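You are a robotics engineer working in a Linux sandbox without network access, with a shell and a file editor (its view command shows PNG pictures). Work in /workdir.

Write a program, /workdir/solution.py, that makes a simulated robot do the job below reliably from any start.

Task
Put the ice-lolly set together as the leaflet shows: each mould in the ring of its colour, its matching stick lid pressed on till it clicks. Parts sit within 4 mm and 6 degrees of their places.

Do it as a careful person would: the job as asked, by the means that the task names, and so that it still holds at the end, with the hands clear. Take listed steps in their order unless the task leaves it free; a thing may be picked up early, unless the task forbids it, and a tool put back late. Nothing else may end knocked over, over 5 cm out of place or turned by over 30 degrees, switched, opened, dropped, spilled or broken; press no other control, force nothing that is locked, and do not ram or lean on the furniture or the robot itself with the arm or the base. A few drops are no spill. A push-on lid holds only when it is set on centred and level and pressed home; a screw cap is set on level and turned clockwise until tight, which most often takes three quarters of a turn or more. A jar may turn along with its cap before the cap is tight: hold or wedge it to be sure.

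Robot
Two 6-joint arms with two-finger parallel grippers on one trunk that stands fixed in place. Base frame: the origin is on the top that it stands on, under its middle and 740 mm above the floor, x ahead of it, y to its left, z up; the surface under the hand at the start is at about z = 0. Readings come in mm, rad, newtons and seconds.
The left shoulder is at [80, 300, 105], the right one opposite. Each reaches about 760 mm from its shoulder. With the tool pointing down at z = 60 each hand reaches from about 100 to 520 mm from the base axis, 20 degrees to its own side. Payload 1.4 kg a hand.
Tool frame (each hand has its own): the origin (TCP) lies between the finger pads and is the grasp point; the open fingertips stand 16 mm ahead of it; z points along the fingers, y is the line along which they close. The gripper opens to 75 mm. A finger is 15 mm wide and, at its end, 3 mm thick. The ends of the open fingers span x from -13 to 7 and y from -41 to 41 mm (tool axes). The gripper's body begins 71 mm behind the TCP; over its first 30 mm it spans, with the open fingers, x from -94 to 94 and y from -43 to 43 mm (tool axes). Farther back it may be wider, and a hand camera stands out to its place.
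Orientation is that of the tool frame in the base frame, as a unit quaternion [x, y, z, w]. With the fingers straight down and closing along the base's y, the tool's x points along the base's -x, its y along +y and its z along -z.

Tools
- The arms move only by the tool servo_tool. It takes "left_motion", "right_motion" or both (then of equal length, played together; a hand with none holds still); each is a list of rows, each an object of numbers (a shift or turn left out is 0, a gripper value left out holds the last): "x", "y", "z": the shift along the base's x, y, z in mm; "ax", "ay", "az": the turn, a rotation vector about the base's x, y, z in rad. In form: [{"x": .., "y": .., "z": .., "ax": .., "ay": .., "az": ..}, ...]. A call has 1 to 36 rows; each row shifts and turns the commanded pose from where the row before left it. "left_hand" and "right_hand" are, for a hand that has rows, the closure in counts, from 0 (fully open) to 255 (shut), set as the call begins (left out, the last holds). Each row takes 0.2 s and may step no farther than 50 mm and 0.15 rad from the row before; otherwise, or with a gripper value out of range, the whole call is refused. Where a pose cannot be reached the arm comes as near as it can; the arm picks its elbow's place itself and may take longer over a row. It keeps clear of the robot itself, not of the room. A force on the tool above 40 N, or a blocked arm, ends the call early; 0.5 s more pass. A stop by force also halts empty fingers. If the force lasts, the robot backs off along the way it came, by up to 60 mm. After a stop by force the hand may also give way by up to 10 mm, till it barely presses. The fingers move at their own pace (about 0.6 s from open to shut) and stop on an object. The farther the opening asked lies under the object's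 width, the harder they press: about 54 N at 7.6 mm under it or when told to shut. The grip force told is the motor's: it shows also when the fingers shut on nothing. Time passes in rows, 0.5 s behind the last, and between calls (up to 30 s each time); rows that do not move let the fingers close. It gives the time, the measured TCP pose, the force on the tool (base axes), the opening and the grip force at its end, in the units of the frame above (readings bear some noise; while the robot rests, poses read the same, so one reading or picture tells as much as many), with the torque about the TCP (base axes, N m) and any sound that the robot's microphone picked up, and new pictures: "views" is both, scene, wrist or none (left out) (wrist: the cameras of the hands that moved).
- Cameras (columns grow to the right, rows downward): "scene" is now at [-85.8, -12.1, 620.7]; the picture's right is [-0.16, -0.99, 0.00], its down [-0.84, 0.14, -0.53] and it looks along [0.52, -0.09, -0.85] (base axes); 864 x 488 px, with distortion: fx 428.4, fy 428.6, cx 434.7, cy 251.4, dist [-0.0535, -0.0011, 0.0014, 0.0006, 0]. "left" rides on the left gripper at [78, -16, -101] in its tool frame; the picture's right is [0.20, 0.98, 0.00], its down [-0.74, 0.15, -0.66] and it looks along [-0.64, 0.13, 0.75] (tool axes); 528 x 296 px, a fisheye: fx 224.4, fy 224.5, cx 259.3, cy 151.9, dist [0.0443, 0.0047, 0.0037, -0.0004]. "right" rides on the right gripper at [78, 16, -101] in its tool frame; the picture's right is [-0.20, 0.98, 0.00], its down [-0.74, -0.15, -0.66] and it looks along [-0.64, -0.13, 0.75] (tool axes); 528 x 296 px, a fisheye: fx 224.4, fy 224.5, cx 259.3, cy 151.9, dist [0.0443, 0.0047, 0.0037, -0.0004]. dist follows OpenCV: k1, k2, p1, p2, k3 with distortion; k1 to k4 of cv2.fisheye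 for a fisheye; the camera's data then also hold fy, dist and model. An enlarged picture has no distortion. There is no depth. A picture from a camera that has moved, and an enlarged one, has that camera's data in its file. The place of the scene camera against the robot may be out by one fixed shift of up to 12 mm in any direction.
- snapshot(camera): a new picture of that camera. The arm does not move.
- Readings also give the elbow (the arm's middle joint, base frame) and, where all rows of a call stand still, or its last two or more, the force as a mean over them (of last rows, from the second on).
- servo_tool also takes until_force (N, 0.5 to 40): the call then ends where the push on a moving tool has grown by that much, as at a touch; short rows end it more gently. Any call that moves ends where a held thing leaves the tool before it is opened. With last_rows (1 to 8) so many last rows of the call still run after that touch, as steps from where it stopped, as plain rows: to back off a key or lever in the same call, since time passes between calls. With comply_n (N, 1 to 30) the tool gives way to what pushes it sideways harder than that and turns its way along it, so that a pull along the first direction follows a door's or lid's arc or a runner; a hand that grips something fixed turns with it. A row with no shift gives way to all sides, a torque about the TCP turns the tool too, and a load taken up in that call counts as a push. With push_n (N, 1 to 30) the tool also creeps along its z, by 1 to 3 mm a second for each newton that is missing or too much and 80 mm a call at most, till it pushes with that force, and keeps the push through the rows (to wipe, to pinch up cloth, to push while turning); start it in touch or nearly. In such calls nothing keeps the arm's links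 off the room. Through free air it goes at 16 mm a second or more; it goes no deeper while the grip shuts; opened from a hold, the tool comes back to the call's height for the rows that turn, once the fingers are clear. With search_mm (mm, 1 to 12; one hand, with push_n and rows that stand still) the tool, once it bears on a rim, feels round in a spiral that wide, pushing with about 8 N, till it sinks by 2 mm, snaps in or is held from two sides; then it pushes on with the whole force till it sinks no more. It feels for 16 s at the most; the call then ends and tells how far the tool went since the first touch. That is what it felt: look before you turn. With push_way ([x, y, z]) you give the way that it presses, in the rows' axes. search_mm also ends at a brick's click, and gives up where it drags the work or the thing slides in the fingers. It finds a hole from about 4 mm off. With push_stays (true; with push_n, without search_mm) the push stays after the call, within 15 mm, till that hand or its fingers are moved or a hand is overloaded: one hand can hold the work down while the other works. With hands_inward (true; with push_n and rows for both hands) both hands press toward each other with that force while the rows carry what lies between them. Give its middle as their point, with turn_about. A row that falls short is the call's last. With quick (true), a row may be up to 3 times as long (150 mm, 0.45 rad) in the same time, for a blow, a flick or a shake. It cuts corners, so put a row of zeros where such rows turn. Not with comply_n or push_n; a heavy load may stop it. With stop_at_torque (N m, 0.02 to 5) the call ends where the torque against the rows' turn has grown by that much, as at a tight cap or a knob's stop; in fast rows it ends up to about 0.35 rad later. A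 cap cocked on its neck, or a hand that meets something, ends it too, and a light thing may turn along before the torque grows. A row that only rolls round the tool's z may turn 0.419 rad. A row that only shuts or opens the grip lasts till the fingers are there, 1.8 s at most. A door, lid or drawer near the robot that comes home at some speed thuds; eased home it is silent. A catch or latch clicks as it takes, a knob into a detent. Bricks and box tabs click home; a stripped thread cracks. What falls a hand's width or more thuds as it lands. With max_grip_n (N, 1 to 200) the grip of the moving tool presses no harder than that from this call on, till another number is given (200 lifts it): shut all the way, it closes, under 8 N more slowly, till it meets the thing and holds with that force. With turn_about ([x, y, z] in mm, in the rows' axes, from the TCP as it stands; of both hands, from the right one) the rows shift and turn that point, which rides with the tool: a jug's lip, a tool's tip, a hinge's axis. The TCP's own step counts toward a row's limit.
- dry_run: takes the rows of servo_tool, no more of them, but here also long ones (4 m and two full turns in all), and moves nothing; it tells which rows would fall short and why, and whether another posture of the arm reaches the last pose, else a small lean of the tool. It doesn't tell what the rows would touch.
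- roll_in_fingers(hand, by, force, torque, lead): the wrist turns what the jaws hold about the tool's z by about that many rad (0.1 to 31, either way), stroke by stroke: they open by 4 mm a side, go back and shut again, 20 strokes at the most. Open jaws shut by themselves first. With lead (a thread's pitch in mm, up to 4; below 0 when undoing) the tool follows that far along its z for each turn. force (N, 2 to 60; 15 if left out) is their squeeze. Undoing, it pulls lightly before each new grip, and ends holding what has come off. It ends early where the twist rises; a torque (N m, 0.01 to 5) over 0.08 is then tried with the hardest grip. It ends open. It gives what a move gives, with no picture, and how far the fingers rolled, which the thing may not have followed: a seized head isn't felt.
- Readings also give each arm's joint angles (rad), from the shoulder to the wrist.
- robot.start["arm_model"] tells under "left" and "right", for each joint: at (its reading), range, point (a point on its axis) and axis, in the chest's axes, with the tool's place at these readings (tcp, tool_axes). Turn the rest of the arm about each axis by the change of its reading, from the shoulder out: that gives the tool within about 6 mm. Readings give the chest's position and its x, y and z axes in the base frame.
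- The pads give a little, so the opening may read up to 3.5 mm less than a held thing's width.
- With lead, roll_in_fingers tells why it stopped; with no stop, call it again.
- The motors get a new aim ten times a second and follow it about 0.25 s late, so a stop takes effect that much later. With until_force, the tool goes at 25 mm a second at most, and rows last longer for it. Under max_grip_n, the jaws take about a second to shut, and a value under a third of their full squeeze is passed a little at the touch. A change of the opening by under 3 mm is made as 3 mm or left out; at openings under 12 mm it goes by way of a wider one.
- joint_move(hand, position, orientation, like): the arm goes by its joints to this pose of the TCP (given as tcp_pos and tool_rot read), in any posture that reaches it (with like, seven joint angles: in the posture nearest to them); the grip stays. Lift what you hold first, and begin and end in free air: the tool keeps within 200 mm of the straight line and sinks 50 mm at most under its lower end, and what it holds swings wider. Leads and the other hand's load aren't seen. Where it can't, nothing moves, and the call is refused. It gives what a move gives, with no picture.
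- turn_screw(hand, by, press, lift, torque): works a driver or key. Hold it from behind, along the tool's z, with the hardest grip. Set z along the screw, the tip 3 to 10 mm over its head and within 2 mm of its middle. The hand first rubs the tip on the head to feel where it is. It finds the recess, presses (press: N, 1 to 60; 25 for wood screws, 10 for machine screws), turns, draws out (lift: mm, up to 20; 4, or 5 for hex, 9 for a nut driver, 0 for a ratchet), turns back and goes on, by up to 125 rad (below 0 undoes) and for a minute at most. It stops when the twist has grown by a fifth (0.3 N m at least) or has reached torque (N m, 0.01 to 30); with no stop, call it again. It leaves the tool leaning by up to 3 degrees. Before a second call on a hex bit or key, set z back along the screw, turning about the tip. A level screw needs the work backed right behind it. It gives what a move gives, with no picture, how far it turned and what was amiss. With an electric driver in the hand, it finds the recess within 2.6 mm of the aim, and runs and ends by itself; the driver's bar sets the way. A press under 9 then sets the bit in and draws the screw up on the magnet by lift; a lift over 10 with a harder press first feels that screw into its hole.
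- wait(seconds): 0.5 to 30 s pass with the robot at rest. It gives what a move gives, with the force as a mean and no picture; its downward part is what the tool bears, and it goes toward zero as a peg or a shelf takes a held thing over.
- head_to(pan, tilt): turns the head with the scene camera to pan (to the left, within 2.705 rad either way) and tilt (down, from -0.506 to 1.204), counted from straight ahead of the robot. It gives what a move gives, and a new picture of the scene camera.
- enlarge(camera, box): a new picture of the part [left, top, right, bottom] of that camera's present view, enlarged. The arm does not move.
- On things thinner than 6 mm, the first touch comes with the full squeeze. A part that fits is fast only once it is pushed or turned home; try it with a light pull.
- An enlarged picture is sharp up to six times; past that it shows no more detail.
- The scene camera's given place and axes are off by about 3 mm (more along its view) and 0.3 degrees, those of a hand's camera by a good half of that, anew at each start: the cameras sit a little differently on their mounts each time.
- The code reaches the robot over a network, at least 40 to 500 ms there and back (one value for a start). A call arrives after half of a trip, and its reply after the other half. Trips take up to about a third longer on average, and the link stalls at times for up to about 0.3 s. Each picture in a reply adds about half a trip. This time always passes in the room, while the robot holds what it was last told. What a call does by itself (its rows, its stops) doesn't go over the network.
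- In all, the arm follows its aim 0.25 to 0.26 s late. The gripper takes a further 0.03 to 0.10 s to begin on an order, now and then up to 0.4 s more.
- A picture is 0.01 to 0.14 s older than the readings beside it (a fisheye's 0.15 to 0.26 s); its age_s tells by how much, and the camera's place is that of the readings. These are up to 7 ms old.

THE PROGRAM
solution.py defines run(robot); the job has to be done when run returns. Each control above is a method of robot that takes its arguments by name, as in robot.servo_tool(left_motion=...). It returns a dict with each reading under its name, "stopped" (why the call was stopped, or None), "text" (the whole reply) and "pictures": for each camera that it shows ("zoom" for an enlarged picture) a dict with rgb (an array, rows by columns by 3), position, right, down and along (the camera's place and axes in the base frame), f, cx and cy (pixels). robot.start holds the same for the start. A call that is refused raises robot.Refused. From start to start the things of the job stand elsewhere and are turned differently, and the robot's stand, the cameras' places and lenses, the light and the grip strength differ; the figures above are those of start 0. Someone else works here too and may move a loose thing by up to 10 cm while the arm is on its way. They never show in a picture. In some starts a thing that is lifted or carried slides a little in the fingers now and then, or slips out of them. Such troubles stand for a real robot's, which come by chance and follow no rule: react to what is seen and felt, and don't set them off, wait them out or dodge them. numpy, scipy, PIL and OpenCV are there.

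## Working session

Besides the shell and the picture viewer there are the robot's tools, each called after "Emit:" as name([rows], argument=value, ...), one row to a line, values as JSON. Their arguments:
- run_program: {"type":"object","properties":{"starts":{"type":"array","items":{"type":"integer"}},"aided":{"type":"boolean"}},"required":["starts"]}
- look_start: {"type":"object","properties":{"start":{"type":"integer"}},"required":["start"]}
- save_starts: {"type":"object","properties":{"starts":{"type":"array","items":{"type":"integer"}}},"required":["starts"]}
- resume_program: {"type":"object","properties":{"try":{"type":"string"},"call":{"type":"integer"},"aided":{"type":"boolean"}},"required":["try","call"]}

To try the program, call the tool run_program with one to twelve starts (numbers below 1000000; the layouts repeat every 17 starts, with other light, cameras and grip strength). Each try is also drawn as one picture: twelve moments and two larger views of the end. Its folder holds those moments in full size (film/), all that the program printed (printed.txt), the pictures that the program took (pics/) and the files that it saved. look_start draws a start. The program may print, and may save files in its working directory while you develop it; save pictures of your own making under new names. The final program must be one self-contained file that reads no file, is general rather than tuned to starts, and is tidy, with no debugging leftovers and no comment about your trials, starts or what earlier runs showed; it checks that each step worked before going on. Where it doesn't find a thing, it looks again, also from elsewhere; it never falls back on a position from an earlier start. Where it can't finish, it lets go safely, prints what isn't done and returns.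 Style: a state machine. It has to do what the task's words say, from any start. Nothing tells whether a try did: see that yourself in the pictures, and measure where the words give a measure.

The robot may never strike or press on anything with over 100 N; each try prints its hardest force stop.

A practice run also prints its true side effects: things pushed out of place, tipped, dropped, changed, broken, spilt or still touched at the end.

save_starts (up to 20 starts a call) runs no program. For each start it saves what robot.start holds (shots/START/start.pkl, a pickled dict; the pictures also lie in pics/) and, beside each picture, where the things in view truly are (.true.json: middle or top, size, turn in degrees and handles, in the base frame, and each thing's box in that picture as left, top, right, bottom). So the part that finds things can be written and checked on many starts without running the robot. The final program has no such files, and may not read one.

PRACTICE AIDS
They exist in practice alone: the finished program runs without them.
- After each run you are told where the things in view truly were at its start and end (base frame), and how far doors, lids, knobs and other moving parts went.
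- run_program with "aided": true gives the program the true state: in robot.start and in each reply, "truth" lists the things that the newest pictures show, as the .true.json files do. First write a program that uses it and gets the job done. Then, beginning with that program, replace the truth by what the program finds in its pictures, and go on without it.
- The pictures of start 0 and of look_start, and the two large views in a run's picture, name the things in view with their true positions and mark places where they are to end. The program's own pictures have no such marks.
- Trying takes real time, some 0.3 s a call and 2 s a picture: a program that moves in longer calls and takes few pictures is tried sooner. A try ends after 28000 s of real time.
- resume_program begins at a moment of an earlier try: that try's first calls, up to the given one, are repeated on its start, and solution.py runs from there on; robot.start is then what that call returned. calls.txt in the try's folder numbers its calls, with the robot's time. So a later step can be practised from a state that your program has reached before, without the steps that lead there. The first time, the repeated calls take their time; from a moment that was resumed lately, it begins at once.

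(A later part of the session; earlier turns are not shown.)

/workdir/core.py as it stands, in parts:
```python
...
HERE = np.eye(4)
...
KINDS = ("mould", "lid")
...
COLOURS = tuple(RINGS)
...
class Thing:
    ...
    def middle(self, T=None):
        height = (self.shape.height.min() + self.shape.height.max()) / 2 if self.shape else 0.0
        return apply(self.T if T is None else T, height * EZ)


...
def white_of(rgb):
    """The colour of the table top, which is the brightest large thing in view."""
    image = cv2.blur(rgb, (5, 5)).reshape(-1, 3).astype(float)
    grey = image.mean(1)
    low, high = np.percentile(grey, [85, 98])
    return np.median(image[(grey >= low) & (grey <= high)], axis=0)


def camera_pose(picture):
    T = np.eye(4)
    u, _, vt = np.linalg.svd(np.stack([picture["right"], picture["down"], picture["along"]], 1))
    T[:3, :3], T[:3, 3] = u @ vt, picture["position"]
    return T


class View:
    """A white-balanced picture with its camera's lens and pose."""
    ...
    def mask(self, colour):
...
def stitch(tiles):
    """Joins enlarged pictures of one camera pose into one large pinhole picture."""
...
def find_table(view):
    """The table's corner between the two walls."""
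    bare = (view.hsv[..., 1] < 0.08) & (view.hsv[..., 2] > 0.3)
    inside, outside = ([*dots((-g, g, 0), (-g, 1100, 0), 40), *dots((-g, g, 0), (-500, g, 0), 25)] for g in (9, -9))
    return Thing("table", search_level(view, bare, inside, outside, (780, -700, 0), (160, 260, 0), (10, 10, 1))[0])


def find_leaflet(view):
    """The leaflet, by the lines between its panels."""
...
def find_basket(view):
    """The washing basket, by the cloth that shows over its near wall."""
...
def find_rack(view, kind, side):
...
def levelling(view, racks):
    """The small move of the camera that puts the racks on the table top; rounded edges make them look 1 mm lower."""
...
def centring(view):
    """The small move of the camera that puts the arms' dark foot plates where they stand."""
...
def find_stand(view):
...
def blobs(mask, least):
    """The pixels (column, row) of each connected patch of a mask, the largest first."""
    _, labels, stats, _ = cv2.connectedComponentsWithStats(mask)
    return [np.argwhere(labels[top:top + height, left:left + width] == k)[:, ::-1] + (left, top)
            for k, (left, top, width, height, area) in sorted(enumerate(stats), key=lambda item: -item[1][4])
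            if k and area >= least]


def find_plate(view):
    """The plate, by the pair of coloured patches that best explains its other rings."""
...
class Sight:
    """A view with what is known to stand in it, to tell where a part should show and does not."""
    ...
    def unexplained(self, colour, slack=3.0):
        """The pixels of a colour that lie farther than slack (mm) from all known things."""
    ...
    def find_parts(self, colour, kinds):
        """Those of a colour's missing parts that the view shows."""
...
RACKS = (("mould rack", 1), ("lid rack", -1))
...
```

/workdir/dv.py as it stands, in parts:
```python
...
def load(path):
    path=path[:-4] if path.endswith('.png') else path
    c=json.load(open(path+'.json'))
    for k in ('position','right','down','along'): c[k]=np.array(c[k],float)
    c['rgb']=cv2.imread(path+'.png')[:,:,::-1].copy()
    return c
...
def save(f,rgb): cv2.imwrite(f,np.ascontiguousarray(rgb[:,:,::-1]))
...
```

```bash
cd /workdir; cat dev.py; cat dv.py; cat t_plan.py; cat t_parts.py; cat lt.sh; cat lg.sh; cat ed.py; ls; ls v | head -80
```

```text
"""Development wrapper: logs calls, states and fits to files in the run's folder."""
import sys, pickle, time, traceback, json, glob, os, copyreg
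sys.path.insert(0,'/workdir')
import core
from core import *
from dv import overlay, undump
np.set_printoptions(precision=1,suppress=True,linewidth=200)
cv2.setNumThreads(1)
LOG=open('log.txt','w'); TRACK=open('track.txt','w')
def log(*a): print(*a,file=LOG,flush=True)
class Proxy:
    def __init__(s,robot,n=0): s.r=robot; s.start=robot.start; s.Refused=robot.Refused; s.n=n; s.truth={}; s.note(robot.start); s.t=0
    def note(s,rep):
        t=rep.get('truth') or []
        for o in (t['things'] if isinstance(t,dict) else t):
            old=s.truth.get(o['name']); s.truth[o['name']]=o
            if old and 'shirt' not in o['name'] and norm(np.subtract(o['centre'],old['centre']))>6 and not (JOB and JOB.part and tname(JOB.part)==o['name'] and JOB.hold is not None): log('  MOVED',o['name'],old['centre'],'->',o['centre'],'t',o.get('tilt'),'call',s.n)
    def __getattr__(s,name):
        f=getattr(s.r,name)
        def call(**k):
            s.n+=1; rep=f(**k); s.note(rep)
            if name=='enlarge' and k['camera'] in HANDS:
                a=JOB.arms[HANDS.index(k['camera'])]; d=rep['pictures']['zoom']['position']-(forward(a.hand,a.q)@a.mount)[:3,3]
                if norm(d)>0.6: log('   #drift',d)
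            if name=='servo_tool':
                s.t=rep['time']
                extra=[l for l in rep['text'].split('\n') if l and not l.startswith(('left_','right_','time','chest','head','truth')) and 'allow a turn' not in l and 'so far' not in l and l!=rep['stopped']]
                h='left' if 'left_motion' in k else 'right'; a=JOB.arms[HANDS.index(h)]
                q=joints_from_reading(h,rep[h+'_joint angles']); T=forward(h,q); qc=inverse(h,a.aim)[0]
                opts={x:v for x,v in k.items() if not x.endswith('motion')}
                who=sys._getframe(3).f_code.co_name; G=stepped(a.aim,-a.lead)
                print(json.dumps([h,who,JOB.hold is not None,a.q.tolist(),qc.tolist(),q.tolist(),rep[h+'_ft_force'],rep[h+'_torque']]),file=TRACK,flush=True)
                log(f"   #{s.n} t{rep['time']} {h[0]} {who} {len(k[h+'_motion'])} {opts or ''} off",T[:3,3]-G[:3,3],f"{np.degrees(apart(T,G)[1]):.1f}d F",rep[h+'_ft_force'],'gap',rep[h+'_finger_gap'],*(['T',rep[h+'_torque'],[(o['centre'],o['tilt']) for n,o in s.truth.items() if n.startswith(JOB.part.colour)]] if who=='push' else []),*(['**',rep['stopped'],extra] if extra or rep['stopped'] else []))
            return rep
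        return call
JOB=None; FITS=[0]
def tname(t): return {'plate':'white rack plate','stand':'steel lolly stand'}.get(t.kind) or f"{t.colour} {'lolly mould' if t.kind=='mould' else 'stick lid'}"
def brief(t): return f"{t.name} {t.middle()} t{np.degrees(np.arccos(np.clip(t.T[2,2],-1,1))):.0f}{'' if t.sure else ' unsure'}"
_assess=Job.assess; CASES=open('cases.pkl','wb')
_fit=core.fit_thing
def fit_thing_kept(*a,**k):
    f=_fit(*a,**k); fit_thing_kept.last=(a[0],f); return f
core.fit_thing=fit_thing_kept
def assess(self,thing,view,slack,reach=12.0):
    T,merit=_assess(self,thing,view,slack,reach); shown,f=fit_thing_kept.last
    k=1
    while sys._getframe(k).f_code.co_name in('measured','locate','ring_in'): k+=1
    who=sys._getframe(k).f_code.co_name; o=self.robot.truth.get(tname(thing))
    pickle.dump(dict(call=self.robot.n,who=who,T=view.T,white=self.white if view.size[0]>600 else self.arm.white,thing=(thing.kind,thing.T,thing.colour),slack=slack,reach=reach,clicked=set(self.clicked),
        things=[(t.kind,t.T,t.colour,t.seated) for t in self.things if t is not thing],truth=o,tool=self.arm.tool()),CASES); CASES.flush()
    if who=='measure_hold':
        HOLDS_.append((merit*(1.15 if not HOLDS_ else 1),thing.T,shown,f))
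        if len(HOLDS_)<4: return T,merit
        k=int(np.argmax([h[0] for h in HOLDS_])); m,_,shown,f=HOLDS_[k]; before=HOLDS_[0][1]; who+=f'[{k}]'; HOLDS_.clear()
    else: m,before=merit,thing.T
    FITS[0]+=1; n=FITS[0]
    turn=angle_between(f.T[:3,2],before[:3,2]) if thing.shape else apart(f.T,before)[1]
    tr=f"| vs truth {(thing.middle(f.T)+(11*EZ if thing.kind=='plate' else 0))-o['centre']} t{o['tilt']}" if o else ''
    log(f"  fit{n} {who} {thing.name} at",f.T[:3,3],f"t{np.degrees(np.arccos(min(1,f.T[2,2]))):.1f} moved",f.T[:3,3]-before[:3,3],f"{np.degrees(turn):.1f}d n={f.count} share={f.share:.2f}{'' if m else ' REJECTED'}",tr)
    cv2.imwrite(f'fit{n:03d}.jpg',overlay(view,[(s,T) for c,s,T in shown.placed(f.T) if c in HUES]),[1,80])
    return T,merit
Job.assess=assess; HOLDS_=[]
_conf=Sight.confirms
def confirms(self,thing):
    r=_conf(self,thing)
    if not r:
        FITS[0]+=1; log(f'  fit{FITS[0]} NOT CONFIRMED',brief(thing),self.agreement(thing,self.view.mask(thing.colour)) if thing.shape else '')
        cv2.imwrite(f'fit{FITS[0]:03d}.jpg',overlay(self.view,[(s,T) for c,s,T in thing.placed()]),[1,80])
    return r
Sight.confirms=confirms
_fp=Sight.find_parts
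def find_parts(self,colour,kinds):
    r=_fp(self,colour,kinds)
    if JOB.robot.n>15:
        for p in r: log('  found',brief(p))
    return r
Sight.find_parts=find_parts
_learn=Arm.learn
def learn(self,view,things,doubt):
    n=len(self.marks); m=_learn(self,view,things,doubt); FITS[0]+=1
    e=self.error
    log(f"  fit{FITS[0]} learn {self.hand} doubt {doubt:.0f} miss {m:.1f} marks +{len(self.marks)-n} q",self.q,'err',np.degrees(e[:6]),e[6:9])
    cv2.imwrite(f'fit{FITS[0]:03d}.jpg',overlay(view,[(s,T) for t in things for c,s,T in t.placed() if c in COLOURS and apply(inv(view.T),T[:3,3])[2]>60],2),[1,70])
    return m
Arm.learn=learn
def slim(cls,drop):
    def make(o): return (object.__new__,(cls,),{k:v for k,v in vars(o).items() if k not in drop})
    return make
class Pk(pickle.Pickler):
    dispatch_table={**copyreg.dispatch_table,View:slim(View,('image','hsv','masks','edges')),Planner:slim(Planner,('grips',))}
    def persistent_id(s,o): return 'robot' if isinstance(o,Proxy) else None
def dump(job,f): Pk(open(f,'wb')).dump(job)
def wrap_state(name):
    f=getattr(Job,name)
    def g(self):
        t=time.process_time(); log(f"> {name} {self.part.name if self.part and name not in ('choose','check','survey') else ''} call {self.robot.n}")
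        if name in SAVE_AT: dump(self,f'state_{self.robot.n}_{name}.pkl')
        try: r=f(self)
        except Exception as e: log('!!',name,repr(e)); dump(self,f'trouble_{self.robot.n}.pkl'); raise
        if name=='choose' and r and r.__name__=='reach':
            take,put=self.take,self.put; G=inv(take.part_T)@take.tool
            log(f"  PLAN {brief(self.part)} {take.arm.hand} w{take.width} lean {np.degrees(np.arctan2(np.hypot(G[0,2],G[1,2]),-G[2,2]))*np.sign(-G[2,0]):.0f} at",G[:3,3],'to','SEAT' if self.to_seat else put.part_T[:3,3],f"t{np.degrees(np.arccos(min(1,put.part_T[2,2]))):.0f} ways",*[np.round(w).astype(int).tolist() for w in (take.empty,take.loaded,put.loaded,put.empty)],f'cpu {time.process_time()-t:.1f}')
            COUNT['carries']+=1
        if name=='verify': log('  VERIFIED' if self.part.seated else '  rests',brief(self.part))
        if STOP and STOP(self,name): return None
        return r
    g.__name__=name; setattr(Job,name,g)
SAVE_AT=('choose','seat_lid','press','recover','seat_plate'); STOP=None; COUNT={'carries':0}
STATES=[n for n in 'begin check survey calibrate inspect search choose reach grasp carry lay_down seat_plate seat_mould seat_lid press release verify recover unload let_go finish give_up rake drag'.split() if hasattr(Job,n)]
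for n in STATES: wrap_state(n)
def run(robot,resume=None,state=None):
    global JOB
    t=time.time()
    if resume:
        _,n,name=os.path.basename(resume)[:-4].split('_',2); P=Proxy(robot,int(n)); JOB=undump('/workdir/runs/'+resume,P)
        JOB.planner.grips=Planner(JOB.arms,JOB.things).grips
        for thing in JOB.things: thing.shape=SHAPES.get(thing.kind); thing.members=Thing(thing.kind,thing.T,thing.colour).members
    else: P=Proxy(robot); JOB=Job(P); name='begin'
    import builtins
    core.print=lambda *a: log('PRINT',*a)
    try: JOB.run(getattr(JOB,state or name))
    except Exception: log(traceback.format_exc()); print(traceback.format_exc()[-500:])
    print(f'calls {P.n} undone {len(JOB.undone())} carries {COUNT["carries"]} troubles {JOB.troubles} real {time.time()-t:.0f}s cpu {time.process_time():.0f}s')
import json, cv2, numpy as np
def load(path):
    path=path[:-4] if path.endswith('.png') else path
    c=json.load(open(path+'.json'))
    for k in ('position','right','down','along'): c[k]=np.array(c[k],float)
    c['rgb']=cv2.imread(path+'.png')[:,:,::-1].copy()
    return c
def proj(c,P):
    d=np.asarray(P,float)-c['position']
    x,y,z=d@c['right'],d@c['down'],d@c['along']
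    m=c.get('model')
    if m=='fisheye':
        r=np.hypot(x,y)+1e-9; t=np.arctan2(r,z); k=c['dist']
        s=t*(1+k[0]*t**2+k[1]*t**4+k[2]*t**6+k[3]*t**8)/r; x,y=x*s,y*s
    else:
        x,y=x/z,y/z
        if m:
            k=c['dist']; r=x*x+y*y; s=1+k[0]*r+k[1]*r*r+k[4]*r**3
            x,y=x*s+2*k[2]*x*y+k[3]*(r+2*x*x),y*s+k[2]*(r+2*y*y)+2*k[3]*x*y
    return np.stack([c['cx']+c['f']*x,c['cy']+c.get('fy',c['f'])*y],-1)
def rect(c,o,ex,ey,w,h,s):
    X,Y=np.meshgrid((np.arange(int(w*s))+.5)/s-w/2,(np.arange(int(h*s))+.5)/s-h/2)
    uv=proj(c,np.array(o)+X[...,None]*np.array(ex)-Y[...,None]*np.array(ey)).astype(np.float32)
    return cv2.remap(c['rgb'],uv[...,0],uv[...,1],cv2.INTER_CUBIC)
def grid(im,w,h,s,step=10):
    im=im.copy()
    for x in range(-(int(w/2)//step)*step,int(w/2)+1,step):
        u=int((x+w/2)*s); cv2.line(im,(u,0),(u,8),(255,255,0),1); cv2.putText(im,str(x),(u-10,20),0,0.35,(255,255,0),1)
        for y in range(-(int(h/2)//step)*step,int(h/2)+1,step):
            v=int((h/2-y)*s); cv2.circle(im,(u,v),1,(0,255,255),-1)
    for y in range(-(int(h/2)//step)*step,int(h/2)+1,step):
        v=int((h/2-y)*s); cv2.putText(im,str(y),(2,v+4),0,0.35,(255,255,0),1)
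    return im
def save(f,rgb): cv2.imwrite(f,np.ascontiguousarray(rgb[:,:,::-1]))
def overlay(view, items, scale=1, pts=None):
    im=np.clip(view.image*200,0,255).astype(np.uint8)
    im=cv2.resize(im,None,fx=scale,fy=scale,interpolation=cv2.INTER_CUBIC)
    for shape,T in items:
        m=np.zeros(im.shape[:2],np.uint8)
        for rim in shape.corners(T,64):
            uv=(np.clip(view.project(rim),-3e3,3e3)+.5)*scale-.5
            cv2.fillConvexPoly(m,cv2.convexHull(np.round(uv*8).astype(np.int32)),1,shift=3)
        cv2.drawContours(im,cv2.findContours(m,cv2.RETR_EXTERNAL,cv2.CHAIN_APPROX_NONE)[0],-1,(0,255,255),1)
    return np.ascontiguousarray(im[:,:,::-1])
def truth(s):
    T={}
    for cam in ('left','right','scene'):
        for o in json.load(open(f'/workdir/shots/{s}/pics/000_{cam}.true.json'))['things']: T[o['name']]=o
    return T
def undump(f,robot=None):
    import pickle
    class U(pickle.Unpickler):
        def persistent_load(s,p): return robot
    return U(open(f,'rb')).load()
from t_park import *
import time
from multiprocessing import Pool
ORDER=[('plate',None)]+[(k,c) for k in('mould','lid') for c in COLOURS]
def one(s):
    r=fake(s); C,th=pickle.load(open(f'v/world{s}.pkl','rb')); th.append(Thing('robot',HERE))
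    for t in th:
        if not t.shape: t.members=MODELS[t.kind]
        else: t.shape=SHAPES[t.kind]; t.members=[(t.colour,t.shape,HERE)]
    arms=[Arm(r,h) for h in HANDS]
    for a in arms: a.q=a.target=PARK[a.hand]
    P=Planner(arms,th); stand=[t for t in th if t.kind=='stand'][0]; out=f'{s}:'; t00=time.time()
    for k,c in ORDER:
        part=[t for t in th if t.kind==k and t.colour==c][0]
        seat=stand.T@pose((0,0,PLATE_TOP) if k=='plate' else (*RINGS[c],MOULD_TOP))
        for n in range(3):
            t0=time.time(); m=P.to_seat(part,seat); dt=time.time()-t0
            if not m: out+=f' [{part.name} NONE]'; break
            a=m.take.arm; direct=m.put.part_T is seat
            G=inv(part.T)@m.take.tool; lean=np.degrees(np.arctan2(np.hypot(G[0,2],G[1,2]),-G[2,2]))*np.sign(-G[2,0])
            tr=''
            try:
                a.opening=m.take.opening; a.target=PARK[a.hand]
                w1=P.space(a).travel(a.solve(shifted(m.take.tool,m.take.empty[-1]))[0])
                a.opening=m.take.width; a.target=a.solve(shifted(m.take.tool,m.take.loaded[-1]))[0]
                w2=P.space(a,part).travel(a.solve(shifted(m.put.tool,m.put.loaded[-1]))[0],apply(inv(G),part.skin()))
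            except Trouble:
                tr=" NOWAY"; sp=P.space(a,part); L=apply(inv(G),part.skin()); E=np.array([a.target,a.solve(shifted(m.put.tool,m.put.loaded[-1]))[0]]); tr+=str((a.opening,sp.gaps(E,a.opening,25).round(),sp.load_gaps(E,L,25).round(),E.round(2).tolist(),m.take.loaded,m.put.loaded))
            if m.risk>1.5 or not direct or tr or k=='plate': out+=f' [{(c or " ")[0]}{k[0]} {a.hand[0]} a{lean:.0f} w{m.take.width:.0f} r{m.risk:.1f}{"" if direct else " via%d"%np.degrees(np.arccos(m.put.part_T[2,2]))}{tr}]'
            part.T=m.put.part_T
            if direct: break
        part.T=seat
    return out+f' {time.time()-t00:.0f}s'
if __name__=='__main__':
    ss=[int(a) for a in sys.argv[1:]] or range(17)
    with Pool(2) as Q:
        for o in Q.imap(one,ss): print(o,flush=True)
from sv import *
import time
from dv import overlay
from mont import mont
from multiprocessing import Pool
cv2.setNumThreads(1)
def one(s):
    st,r,m=survey(s); v=View(m,white_of(m['rgb']),camera_pose(m)); tr=truth(s); t0=time.time()
    v.T=levelling(v,[find_rack(v,'mould rack',1),find_rack(v,'lid rack',-1)])@v.T
    D=pickle.load(open('cams.pkl','rb'))[s]@inv(v.T)
    things=[t for t in (find_table(v),find_leaflet(v),find_basket(v),find_rack(v,'mould rack',1),find_rack(v,'lid rack',-1),find_stand(v),find_plate(v)) if t]
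    t1=time.time(); S=Sight(v,things); parts=[]
    for c in COLOURS: parts+=S.find_parts(c,KINDS)
    out=f'{s} t={t1-t0:.1f},{time.time()-t1:.1f} n={len(parts)} dz={np.round(apply(D,[[370,250,0],[370,-350,0],[550,0,0]])[:,2],1)}'
    for p in parts:
        o=tr.get(p.colour+(' lolly mould' if p.kind=='mould' else ' stick lid'))
        if not o: out+=f' {p.name}?'; continue
        e=apply(D,p.middle())-o['centre']; tl=np.degrees(np.arccos(p.T[2,2]))-o['tilt']
        if norm(e)>3.5 or abs(tl)>3 or not p.sure: out+=f' | {p.name} {np.round(e)} {tl:.0f} {"" if p.sure else "UNSURE"}'
    pickle.dump((v.T,things+parts),open(f'v/world{s}.pkl','wb'))
    return out
if __name__=='__main__':
    ss=[int(a) for a in sys.argv[1:]] or range(17)
    with Pool(2) as P:
        for o in P.imap(one,ss): print(o)
#!/bin/bash
# lt.sh run start [width]: plans, troubles and results only (plain successes folded)
python3 - $@ <<'P'
import sys,re
L=[l.rstrip() for l in open(f'/workdir/runs/{sys.argv[1]}_start{sys.argv[2]}/log.txt')]
w=int(sys.argv[3]) if len(sys.argv)>3 else 130; call=0; out=[]
for l in L:
    m=re.match(r'> \w+ .*call (\d+)',l)
    if m: call=m.group(1)
    if re.search(r'PLAN|MOVED|^!!|VERIFIED|  rests|NOT CONF|found|Traceback|Error|^> (search|unload|give_up|let_go|inspect|rake|drag)',l):
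        l=re.sub(r' ways .*','',l).replace('np.float64',''); l=re.sub(r'(\d)\.\d*',r'\1',l); l=re.sub(r'\[ +','[',l); l=re.sub(r' +',' ',l).replace("Trouble(","").strip()
        if 'VERIFIED' in l and out and 'PLAN' in out[-1]:
            out[-1]='ok '+' '.join(out[-1].split()[2:4]); continue
        out.append(f'{call} {l}'[:w])
s='\n'.join(out); print(re.sub(r'(?m)^(ok .*)\n(?=ok )',r'\1; ',s))
P
#!/bin/bash
# lg.sh run start [width]: log without plain moves
grep -v "^   #[^*]*$" /workdir/runs/$1_start$2/log.txt | cut -c1-${3:-200}
def sub(p,old,new,count=1):
    s=open(p).read()
    assert old in s,(p,old[:60])
    open(p,'w').write(s.replace(old,new,count))
def between(p,a,b,new):
    s=open(p).read(); i=s.index(a); j=s.index(b,i) if b else len(s)
    open(p,'w').write(s[:i]+new+s[j:])
__pycache__
build.sh
cal1.pkl
cal1.py
cal2.py
cal3.py
cal4.pkl
cal4.py
cams.pkl
core.py
dev.py
dv.py
e1.py
ed.py
exp.py
lg.sh
lt.sh
mont.py
pics
runs
shots
solution.py
solution_stub.py
src
start0
sv.py
t1.py
t_dbg.py
t_edge.py
t_furn.py
t_gap.py
t_list.py
t_look.py
t_park.py
t_parts.py
t_plan.py
t_room.py
t_wall.py
tau.py
tq.py
v
a.png
all0.png
all1.png
all2.png
arm.png
b.png
m.png
m1.png
m2.png
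mos0.png
mos1.png
mos10.png
mos11.png
mos12.png
mos13.png
mos14.png
mos15.png
mos16.png
mos2.png
mos3.png
mos4.png
mos5.png
mos6.png
mos7.png
mos8.png
mos9.png
room.png
room2.png
truth.txt
world0.pkl
world1.pkl
world10.pkl
world11.pkl
world12.pkl
world13.pkl
world14.pkl
world15.pkl
world16.pkl
world2.pkl
world3.pkl
world4.pkl
world5.pkl
world6.pkl
world7.pkl
world8.pkl
world9.pkl
```

```bash
cd /workdir; cat v/truth.txt | cut -c1-420 | head -60; cat t_park.py | head -30; cat sv.py
```

```text
--- 0
   steel lolly stand [353, -59, 34] 92.0 0 [240.0, 156.0, 68.0]
   white rack plate [246, -367, 25] -111.0 0 [236.0, 152.0, 34.0]
   green lolly mould [490, 233, 51] -99.0 0 
   purple lolly mould [415, 225, 51] -90.0 0 
   orange lolly mould [503, 124, 51] 50.0 0 
   yellow lolly mould [131, 140, 19] 90.0 86 
   red lolly mould [245, 219, 51] 163.0 0 
   blue lolly mould [498, 307, 51] -89.0 0 
   blue stick lid [526, -132, 24] -152.0 112 
   yellow stick lid [555, -363, 24] -26.0 113 
   red stick lid [441, -552, 24] -120.0 112 
   orange stick lid [414, -301, 56] -85.0 0 
   green stick lid [421, -381, 56] -85.0 0 
   purple stick lid [429, -460, 56] -85.0 0 
   left mould board [375, 225, 22] -90.0 0 [280.0, 310.0, 44.0]
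   small teal t-shirt [369, 449, 43] None None None
--- 1
   steel lolly stand [345, -80, 34] -90.0 0 [240.0, 156.0, 68.0]
   white rack plate [214, -420, 25] 96.0 5 [236.0, 152.0, 34.0]
   green lolly mould [313, 87, 51] -12.0 0 
   purple lolly mould [415, 225, 51] -90.0 0 
   orange lolly mould [415, 145, 51] -90.0 0 
   yellow lolly mould [266, 187, 51] 157.0 0 
   red lolly mould [330, 225, 51] -90.0 0 
   blue lolly mould [497, 242, 51] 142.0 0 
   blue stick lid [524, -21, 24] 42.0 112 
   yellow stick lid [560, -406, 24] -38.0 112 
   red stick lid [497, -465, 56] -90.0 0 
   orange stick lid [550, -159, 24] -52.0 112 
   green stick lid [423, -470, 30] 162.0 90 
   purple stick lid [553, -535, 24] -2.0 112 
   left mould board [375, 225, 22] -90.0 0 [280.0, 310.0, 44.0]
   small teal t-shirt [369, 449, 43] None None None
--- 2
   steel lolly stand [299, -79, 34] 76.0 0 [240.0, 156.0, 68.0]
   white rack plate [255, -432, 25] 83.0 0 [236.0, 152.0, 34.0]
   green lolly mould [528, 210, 51] -115.0 0 
   purple lolly mould [415, 225, 51] -90.0 0 
   orange lolly mould [511, 135, 51] -95.0 0 
   yellow lolly mould [266, 303, 51] 177.0 0 
   red lolly mould [245, 218, 51] 81.0 0 
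   blue lolly mould [330, 145, 51] -90.0 0 
   blue stick lid [554, -152, 17] -128.0 71 
   yellow stick lid [494, -377, 56] -90.0 0 
   red stick lid [552, -438, 24] -24.0 112 
   orange stick lid [488, -110, 24] -173.0 113 
   green stick lid [419, -378, 56] -90.0 0 
   purple stick lid [467, -536, 24] -24.0 113 
   left mould board [375, 225, 22] -90.0 0 [280.0, 310.0, 44.0]
   small teal t-shirt [369, 449, 43] None None None
--- 3
   steel lolly stand [351, -1, 34] 169.0 0 [240.0, 156.0, 68.0]
   white rack plate [204, -303, 25] -90.0 0 [236.0, 152.0, 34.0]
   green lolly mould [451, 339, 51] -43.0 0 
   purple lolly mould [456, 230, 51] 78.0 0 
   orange lolly mould [419, 161, 51] -140.0 0 
   yellow lolly mould [189, 376, 51] 124.0 0 
   red lolly mould [175, 234, 51] -69.0 0 
   blue lolly mould [280, 195, 51] -90.0 0 
from sv import *
class R: pass
def fake(s):
    r=R(); r.start=pickle.load(open(f'shots/{s}/start.pkl','rb')); return r
if __name__=='__main__':
  r=fake(0); C,th=pickle.load(open('v/world0.pkl','rb')); eye=C[:3,3]; print(eye)
  for h in HANDS:
    a=Arm(r,h)
    P=np.array([(x,y,20) for x in range(130,720,25) for y in range(-760,540,25)],float)
    d=unit(P-eye)
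    res=[]
    for b in (-1.2,-.9,-.6,-.3,0,.3,.6,.9,1.2):
      for sh in (-1.3,-1,-.7,-.4,0,.3):
        for el in (.3,.7,1.1,1.5,1.9,2.3):
          for wr in (-1.2,-.6,0):
            q=np.array([b,sh,el,wr,0,0.]); 
            if a.solve(a.tool(q))[1]<.03 or norm(a.solve(a.tool(q))[0]-q)>1e-3: continue
            c,rr,_=a.spheres(q,75.)
            if c[:,1].min()<-520 or abs(c[:,1]).min()<120: continue
            v=c-eye; t=d@v.T; off=np.sqrt(np.maximum((v*v).sum(1)-t*t,0))
            res.append((((off<rr)&(t>0)).any(1).mean(),b,sh,el,wr,c[:,0].min(),c[:,0].max(),c[:,2].max()))
    res.sort(); print(h); print(np.array(res[:6])); print([x for x in res if x[1:5]==(0,-.7,1.9,-.6)]); print(np.array([x for x in res if x[1]==0][:4]))
import pickle,glob,sys
sys.path.insert(0,'/workdir')
from core import *
def survey(s):
    f=glob.glob(f'/workdir/runs/00[67]_start{s}/survey.pkl')[0]
    return pickle.load(open(f,'rb'))
from dv import truth
np.set_printoptions(precision=2,suppress=True,linewidth=160)
def true_body(s):
    T=truth(s); body=[]
    p=T['white rack plate']
    if p['tilt']==0:
        P=flat_pose(p['centre'][0],p['centre'][1],14,rad(p['yaw']))
        body+=[(c,sh,P@l) for c,sh,l in MODELS['plate'][2:]]
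    for c in COLOURS:
        o=T.get(c+' lolly mould')
        if o and o['tilt']==0: body.append((c,MOULD,pose((o['centre'][0],o['centre'][1],85 if o['centre'][2]<46 else 93))))
        o=T.get(c+' stick lid')
        if o and o['tilt']==0: body.append((c,LID,pose((o['centre'][0],o['centre'][1],64))))
    return body
def true_view(s):
    st,r,m=survey(s)
    v=View(m,white_of(m['rgb']),camera_pose(m))
    body=true_body(s); outl=outlines_near(body,[v],20,400)
    C=v.T[:3,3].copy()
    f=fit_body([(c,sh,pose(-C)@T) for c,sh,T in body],pose(C),outl,np.r_[15,15,15,.01,.01,.01],scales=(15,12,8,5,3,2,1.2,.7,.5,.5))
    D=f.T@pose(-C)
    T0=v.T; v.T=inv(D)@v.T
    return v,f,np.r_[v.T[:3,3]-C,np.degrees(rotvec(v.T@inv(T0)))]
def rectify(v,o,ex,ey,w,h,s):
    X,Y=np.meshgrid((np.arange(int(w*s))+.5)/s-w/2,(np.arange(int(h*s))+.5)/s-h/2)
    uv=v.project(np.array(o)+X[...,None]*np.array(ex)-Y[...,None]*np.array(ey))
    return np.clip(v.sample(v.image,uv)*210,0,255).astype(np.uint8)
def tv(s):
    st,r,m=survey(s)
    return View(m,white_of(m['rgb']),pickle.load(open('/workdir/cams.pkl','rb'))[s])
def crops(v,parts,size=70,px=300,T=None):
    ims=[]
    for p in parts:
        c=v.project(p.middle()); r=int(size*v.focal[0]/norm(p.middle()-v.T[:3,3])); x0,y0=max(0,int(c[0])-r),max(0,int(c[1])-r); k=px/(2*r)
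        im=cv2.resize(np.clip(v.image[y0:y0+2*r,x0:x0+2*r]*210,0,255).astype(np.uint8)[:,:,::-1],None,fx=k,fy=k,interpolation=cv2.INTER_CUBIC)
        m=np.zeros(im.shape[:2],np.uint8)
        for rim in p.shape.corners(p.T,48):
            cv2.fillConvexPoly(m,cv2.convexHull(np.int32(((v.project(rim)-(x0,y0)+.5)*k-.5)*8)),1,shift=3)
        cv2.drawContours(im,cv2.findContours(m,cv2.RETR_EXTERNAL,cv2.CHAIN_APPROX_NONE)[0],-1,(255,255,0),1)
        for u in (v.edge(p.colour)[0]-(x0,y0)+.5)*k-.5: cv2.circle(im,(int(u[0]),int(u[1])),0,(255,255,255),-1)
        ims.append(im)
    return ims
```

View /workdir/v/mos4.png

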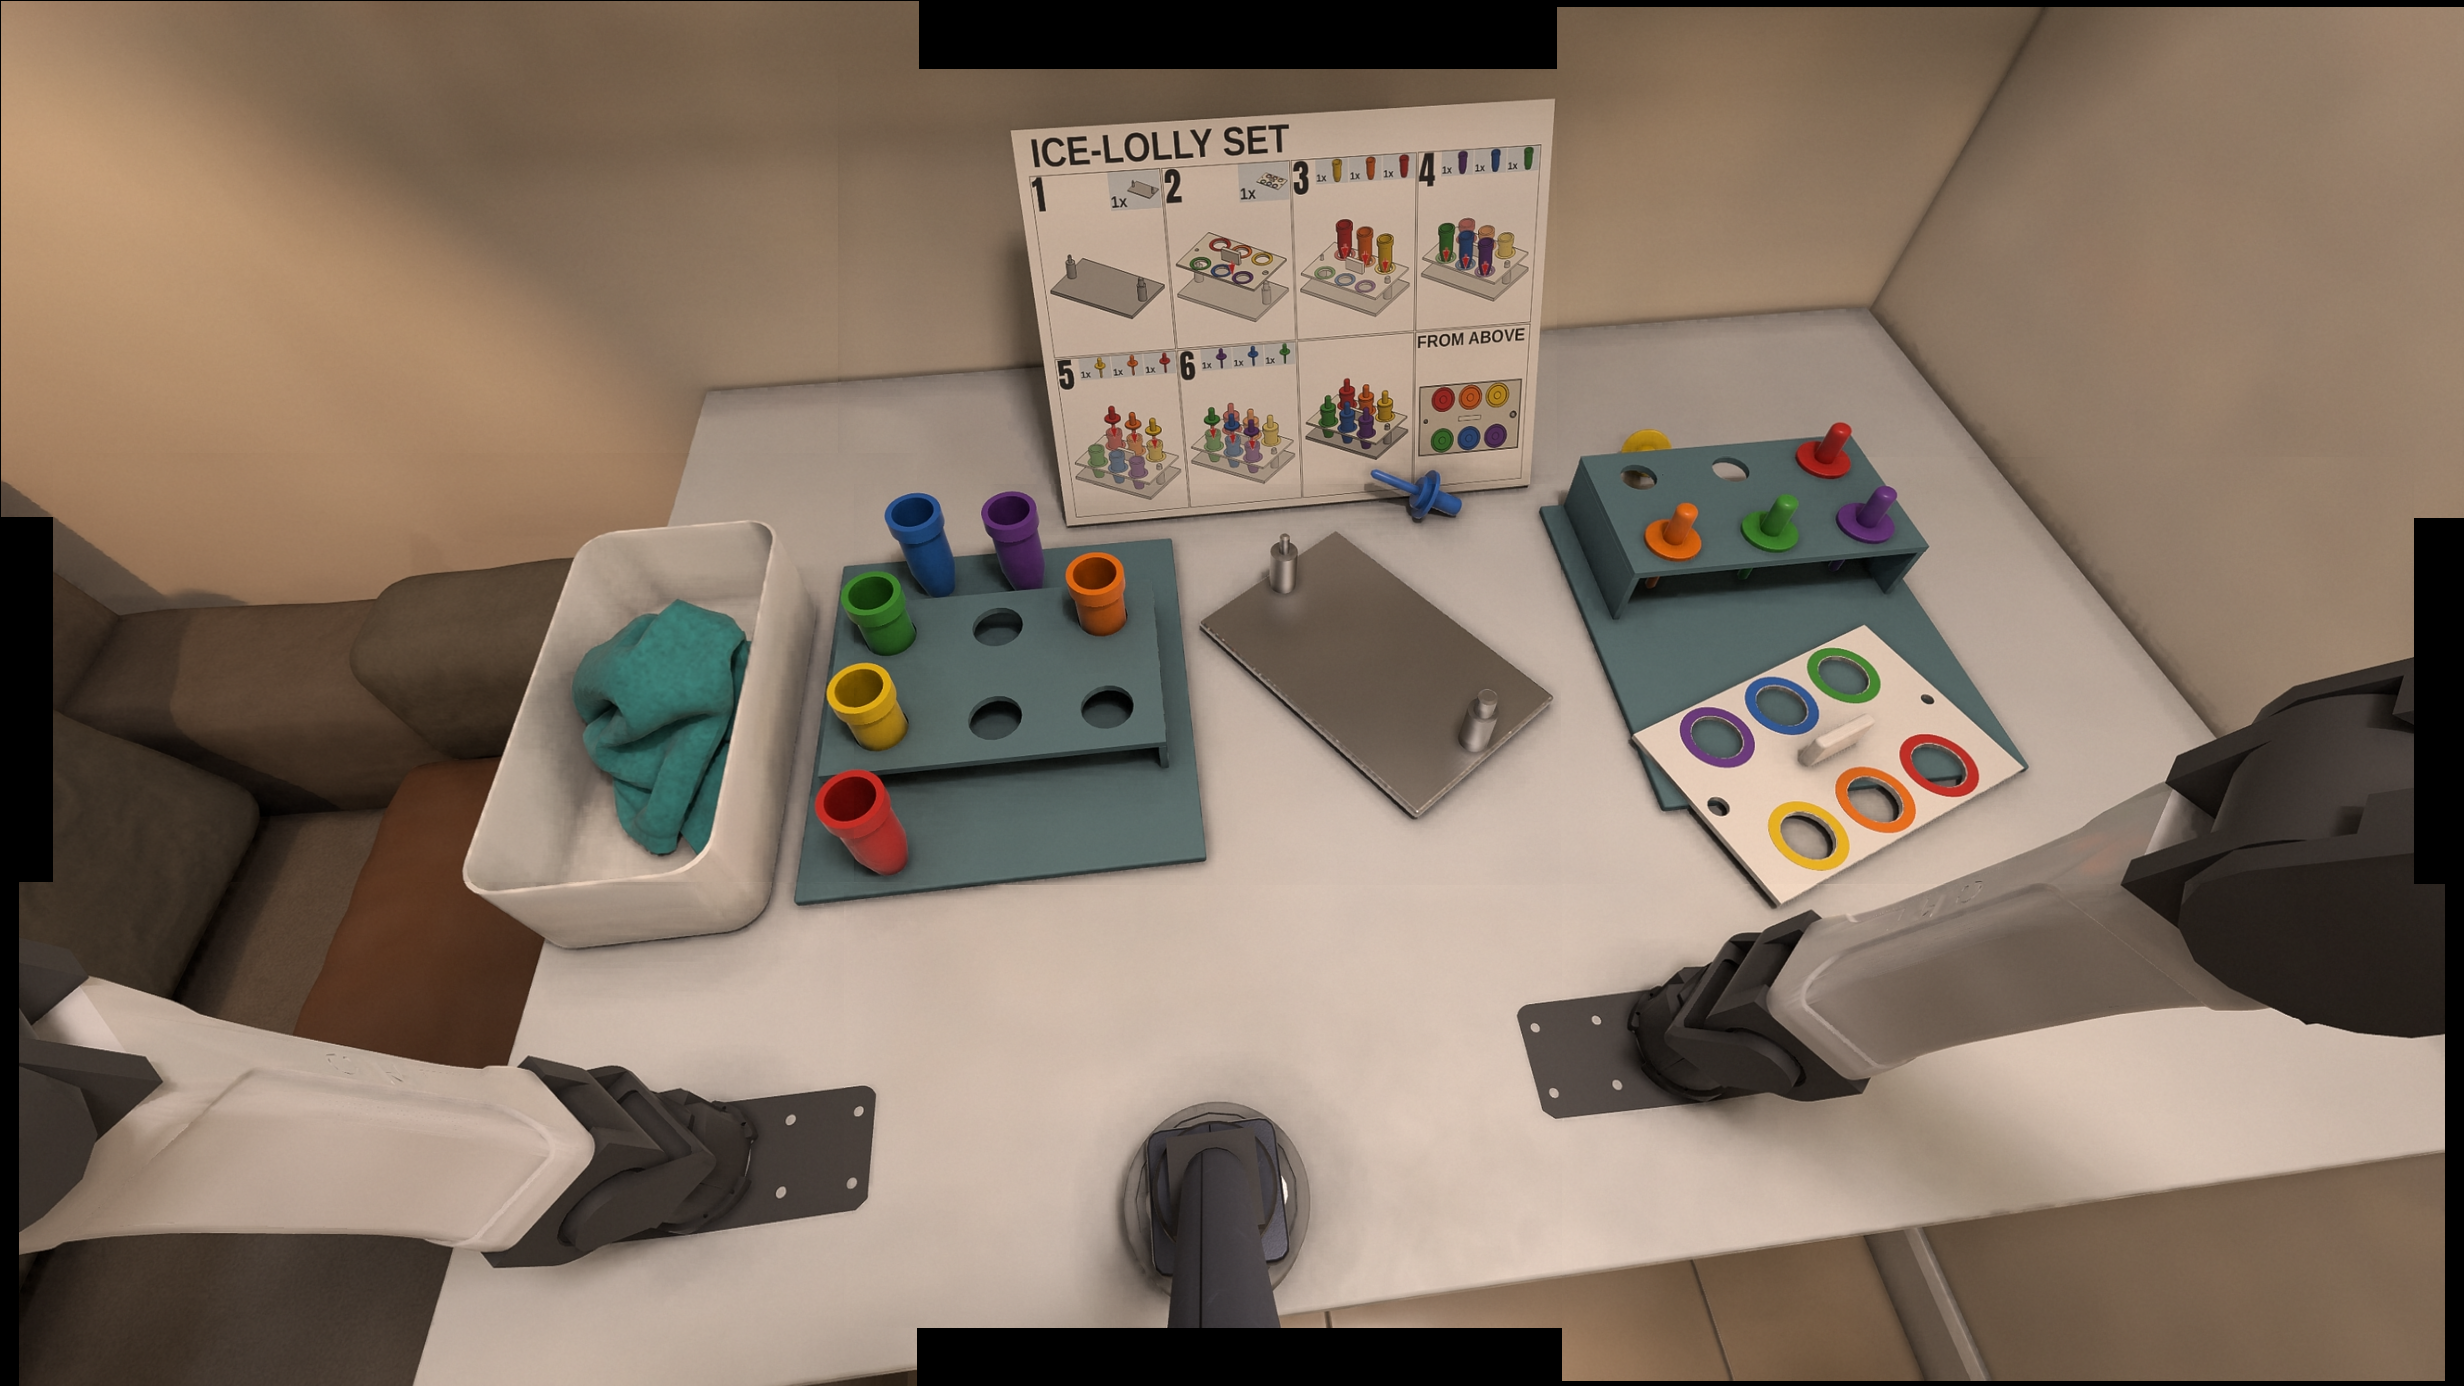

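```bash
cd /workdir; ls runs/029_start4/pics | head -30; ./lt.sh 029 4 150 | head -50; ls runs/029_start4/*.pkl | head -30
```

```text
000_left.json
000_left.png
000_right.json
000_right.png
000_scene.json
000_scene.png
006_scene.json
006_scene.png
007_zoom.json
007_zoom.png
008_zoom.json
008_zoom.png
009_zoom.json
009_zoom.png
010_zoom.json
010_zoom.png
011_zoom.json
011_zoom.png
012_zoom.json
012_zoom.png
013_zoom.json
013_zoom.png
014_zoom.json
014_zoom.png
015_zoom.json
015_zoom.png
018_left.json
018_left.png
021_left.json
021_left.png
37 > search call 37
37 found orange lid [430 48 68 ] t112
ok plate [249
77 > inspect orange mould call 77
80 > search orange mould call 80
80 found orange mould [496 -442 27] t86 unsure
92 > inspect orange mould call 92
92 found orange mould [410 -406 27] t86 unsure
95 > inspect orange mould call 95
95 found orange mould [738 -441 19] t86 unsure
98 > inspect orange mould call 98
ok yellow mould
125 fit31 NOT CONFIRMED orange mould [738 -441 19] t86 ((0), (423))
126 fit32 NOT CONFIRMED orange mould [738 -441 19] t86 ((0), (2883))
126 found orange mould [479 -462 27] t86 unsure
135 > inspect orange mould call 135
135 found orange mould [534 -369 50] t1 unsure
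138 > inspect orange mould call 138
141 > search orange mould call 141
141 found orange mould [496 -442 27] t86 unsure
153 > inspect orange mould call 153
153 found orange mould [528 -268 22] t87 unsure
156 > inspect orange mould call 156
158 PLAN orange mould [528 -268 22] t87 right w42 lean 120 at [-7 -2 -11] to [143 -395 21] t86
158 !! reach 'the orange mould is not where it was')
162 fit38 NOT CONFIRMED orange mould [528 -268 22] t87 unsure ((0), (3213))
162 found orange mould [188 444 42] t0 unsure
172 > inspect orange mould call 172
176 > search orange mould call 176
176 found orange mould [495 -442 27] t86 unsure
189 > inspect orange mould call 189
189 found orange mould [532 -276 20] t87 unsure
192 > inspect orange mould call 192
195 > search orange mould call 195
195 found orange mould [495 -442 27] t86 unsure
207 > inspect orange mould call 207
ok red mould
234 PLAN yellow lid [578 -461 17] t71 unsure right w16 lean -30 at [-3 -2 23] to [149 -565 20] t71
238 MOVED yellow stick lid [586, -457, 17] -> [582, -463, 19] t 75 call 243
245 > unload yellow lid call 245
245 !! unload 'there is no place for the yellow lid')
245 > unload yellow lid call 245
245 !! unload 'there is no place for the yellow lid')
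245 > unload yellow lid call 245
245 !! unload 'there is no place for the yellow lid')
245 > unload yellow lid call 245
245 !! unload 'there is no place for the yellow lid')
245 > unload yellow lid call 245
245 !! unload 'there is no place for the yellow lid')
245 > let_go yellow lid call 245
runs/029_start4/cases.pkl
runs/029_start4/state_135_choose.pkl
runs/029_start4/state_138_choose.pkl
runs/029_start4/state_141_choose.pkl
runs/029_start4/state_153_choose.pkl
runs/029_start4/state_156_choose.pkl
runs/029_start4/state_158_choose.pkl
runs/029_start4/state_162_recover.pkl
runs/029_start4/state_172_choose.pkl
runs/029_start4/state_176_choose.pkl
runs/029_start4/state_189_choose.pkl
runs/029_start4/state_192_choose.pkl
runs/029_start4/state_195_choose.pkl
runs/029_start4/state_207_choose.pkl
runs/029_start4/state_208_choose.pkl
runs/029_start4/state_234_choose.pkl
runs/029_start4/state_245_recover.pkl
runs/029_start4/state_258_choose.pkl
runs/029_start4/state_268_recover.pkl
runs/029_start4/state_280_choose.pkl
runs/029_start4/state_292_recover.pkl
runs/029_start4/state_306_choose.pkl
runs/029_start4/state_331_choose.pkl
runs/029_start4/state_353_choose.pkl
runs/029_start4/state_377_choose.pkl
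runs/029_start4/state_377_recover.pkl
runs/029_start4/state_37_choose.pkl
runs/029_start4/state_386_choose.pkl
runs/029_start4/state_389_choose.pkl
runs/029_start4/state_392_choose.pkl
```

```bash
cd /workdir; cat > t_begin.py <<'E'
"""Replays the first survey of a run from its pictures."""
import sys,glob,pickle,os
sys.path.insert(0,'/workdir')
from core import *
import dv
np.set_printoptions(precision=1,suppress=True,linewidth=160)
cv2.setNumThreads(1)
def first(run):
    fs=sorted(glob.glob(f'/workdir/runs/{run}/pics/*.png'))
    sc=[f for f in fs if f.endswith('scene.png')][1]
    z=[f for f in fs if f.endswith('zoom.png')][:9]
    white=white_of(dv.load(sc)['rgb']); m=stitch([dv.load(f) for f in z])
    v=View(m,white,camera_pose(m))
    v.T=levelling(v,list(filter(None,(find_rack(v,*r) for r in RACKS))))@v.T
    v.T=centring(v)@v.T
    return v,white
if __name__=='__main__':
    v,white=first(sys.argv[1]); print(white)
    things=[t for t in (Thing('robot',HERE),find_table(v),find_leaflet(v),find_basket(v),find_rack(v,'mould rack',1),find_rack(v,'lid rack',-1),find_plate(v),find_stand(v)) if t]
    S=Sight(v,things)
    for c in COLOURS:
        print(c,[len(b) for b in blobs(S.unexplained(c),30)][:6],[(p.name,p.middle(),p.sure) for p in S.find_parts(c,KINDS)])
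    im=np.clip(v.image*200,0,255).astype(np.uint8); im[v.mask('orange')>0]=(0,255,255)
    dv.save('v/a.png',cv2.resize(im,None,fx=.5,fy=.5,interpolation=cv2.INTER_AREA))
E
python3 t_begin.py 029_start4
```

```text
[206. 187. 172.]
yellow [4739, 796, 33] [('yellow mould', array([331.1, 205.3,  50.4]), np.True_), ('yellow lid', array([ 578.5, -461.1,   17.8]), np.False_)]
orange [10342, 5944, 3708, 3651, 2188, 135] [('orange mould', array([181.3, 443.3,  42.5]), np.False_)]
red [5964, 1984] [('red mould', array([244.6, 202. ,  50.5]), np.True_), ('red lid', array([ 498.4, -566.1,   56. ]), np.True_)]
purple [4057, 2220] [('purple mould', array([488.6, 108.1,  50.6]), np.True_), ('purple lid', array([ 422.9, -565.9,   55.9]), np.True_)]
blue [4574, 1567] [('blue mould', array([495.7, 181.1,  50.5]), np.True_), ('blue lid', array([ 546. , -233.2,   24.1]), np.True_)]
green [4215, 2306, 89] [('green mould', array([416.1, 205.4,  50.4]), np.True_), ('green lid', array([ 422.9, -485.7,   55.9]), np.True_)]
```

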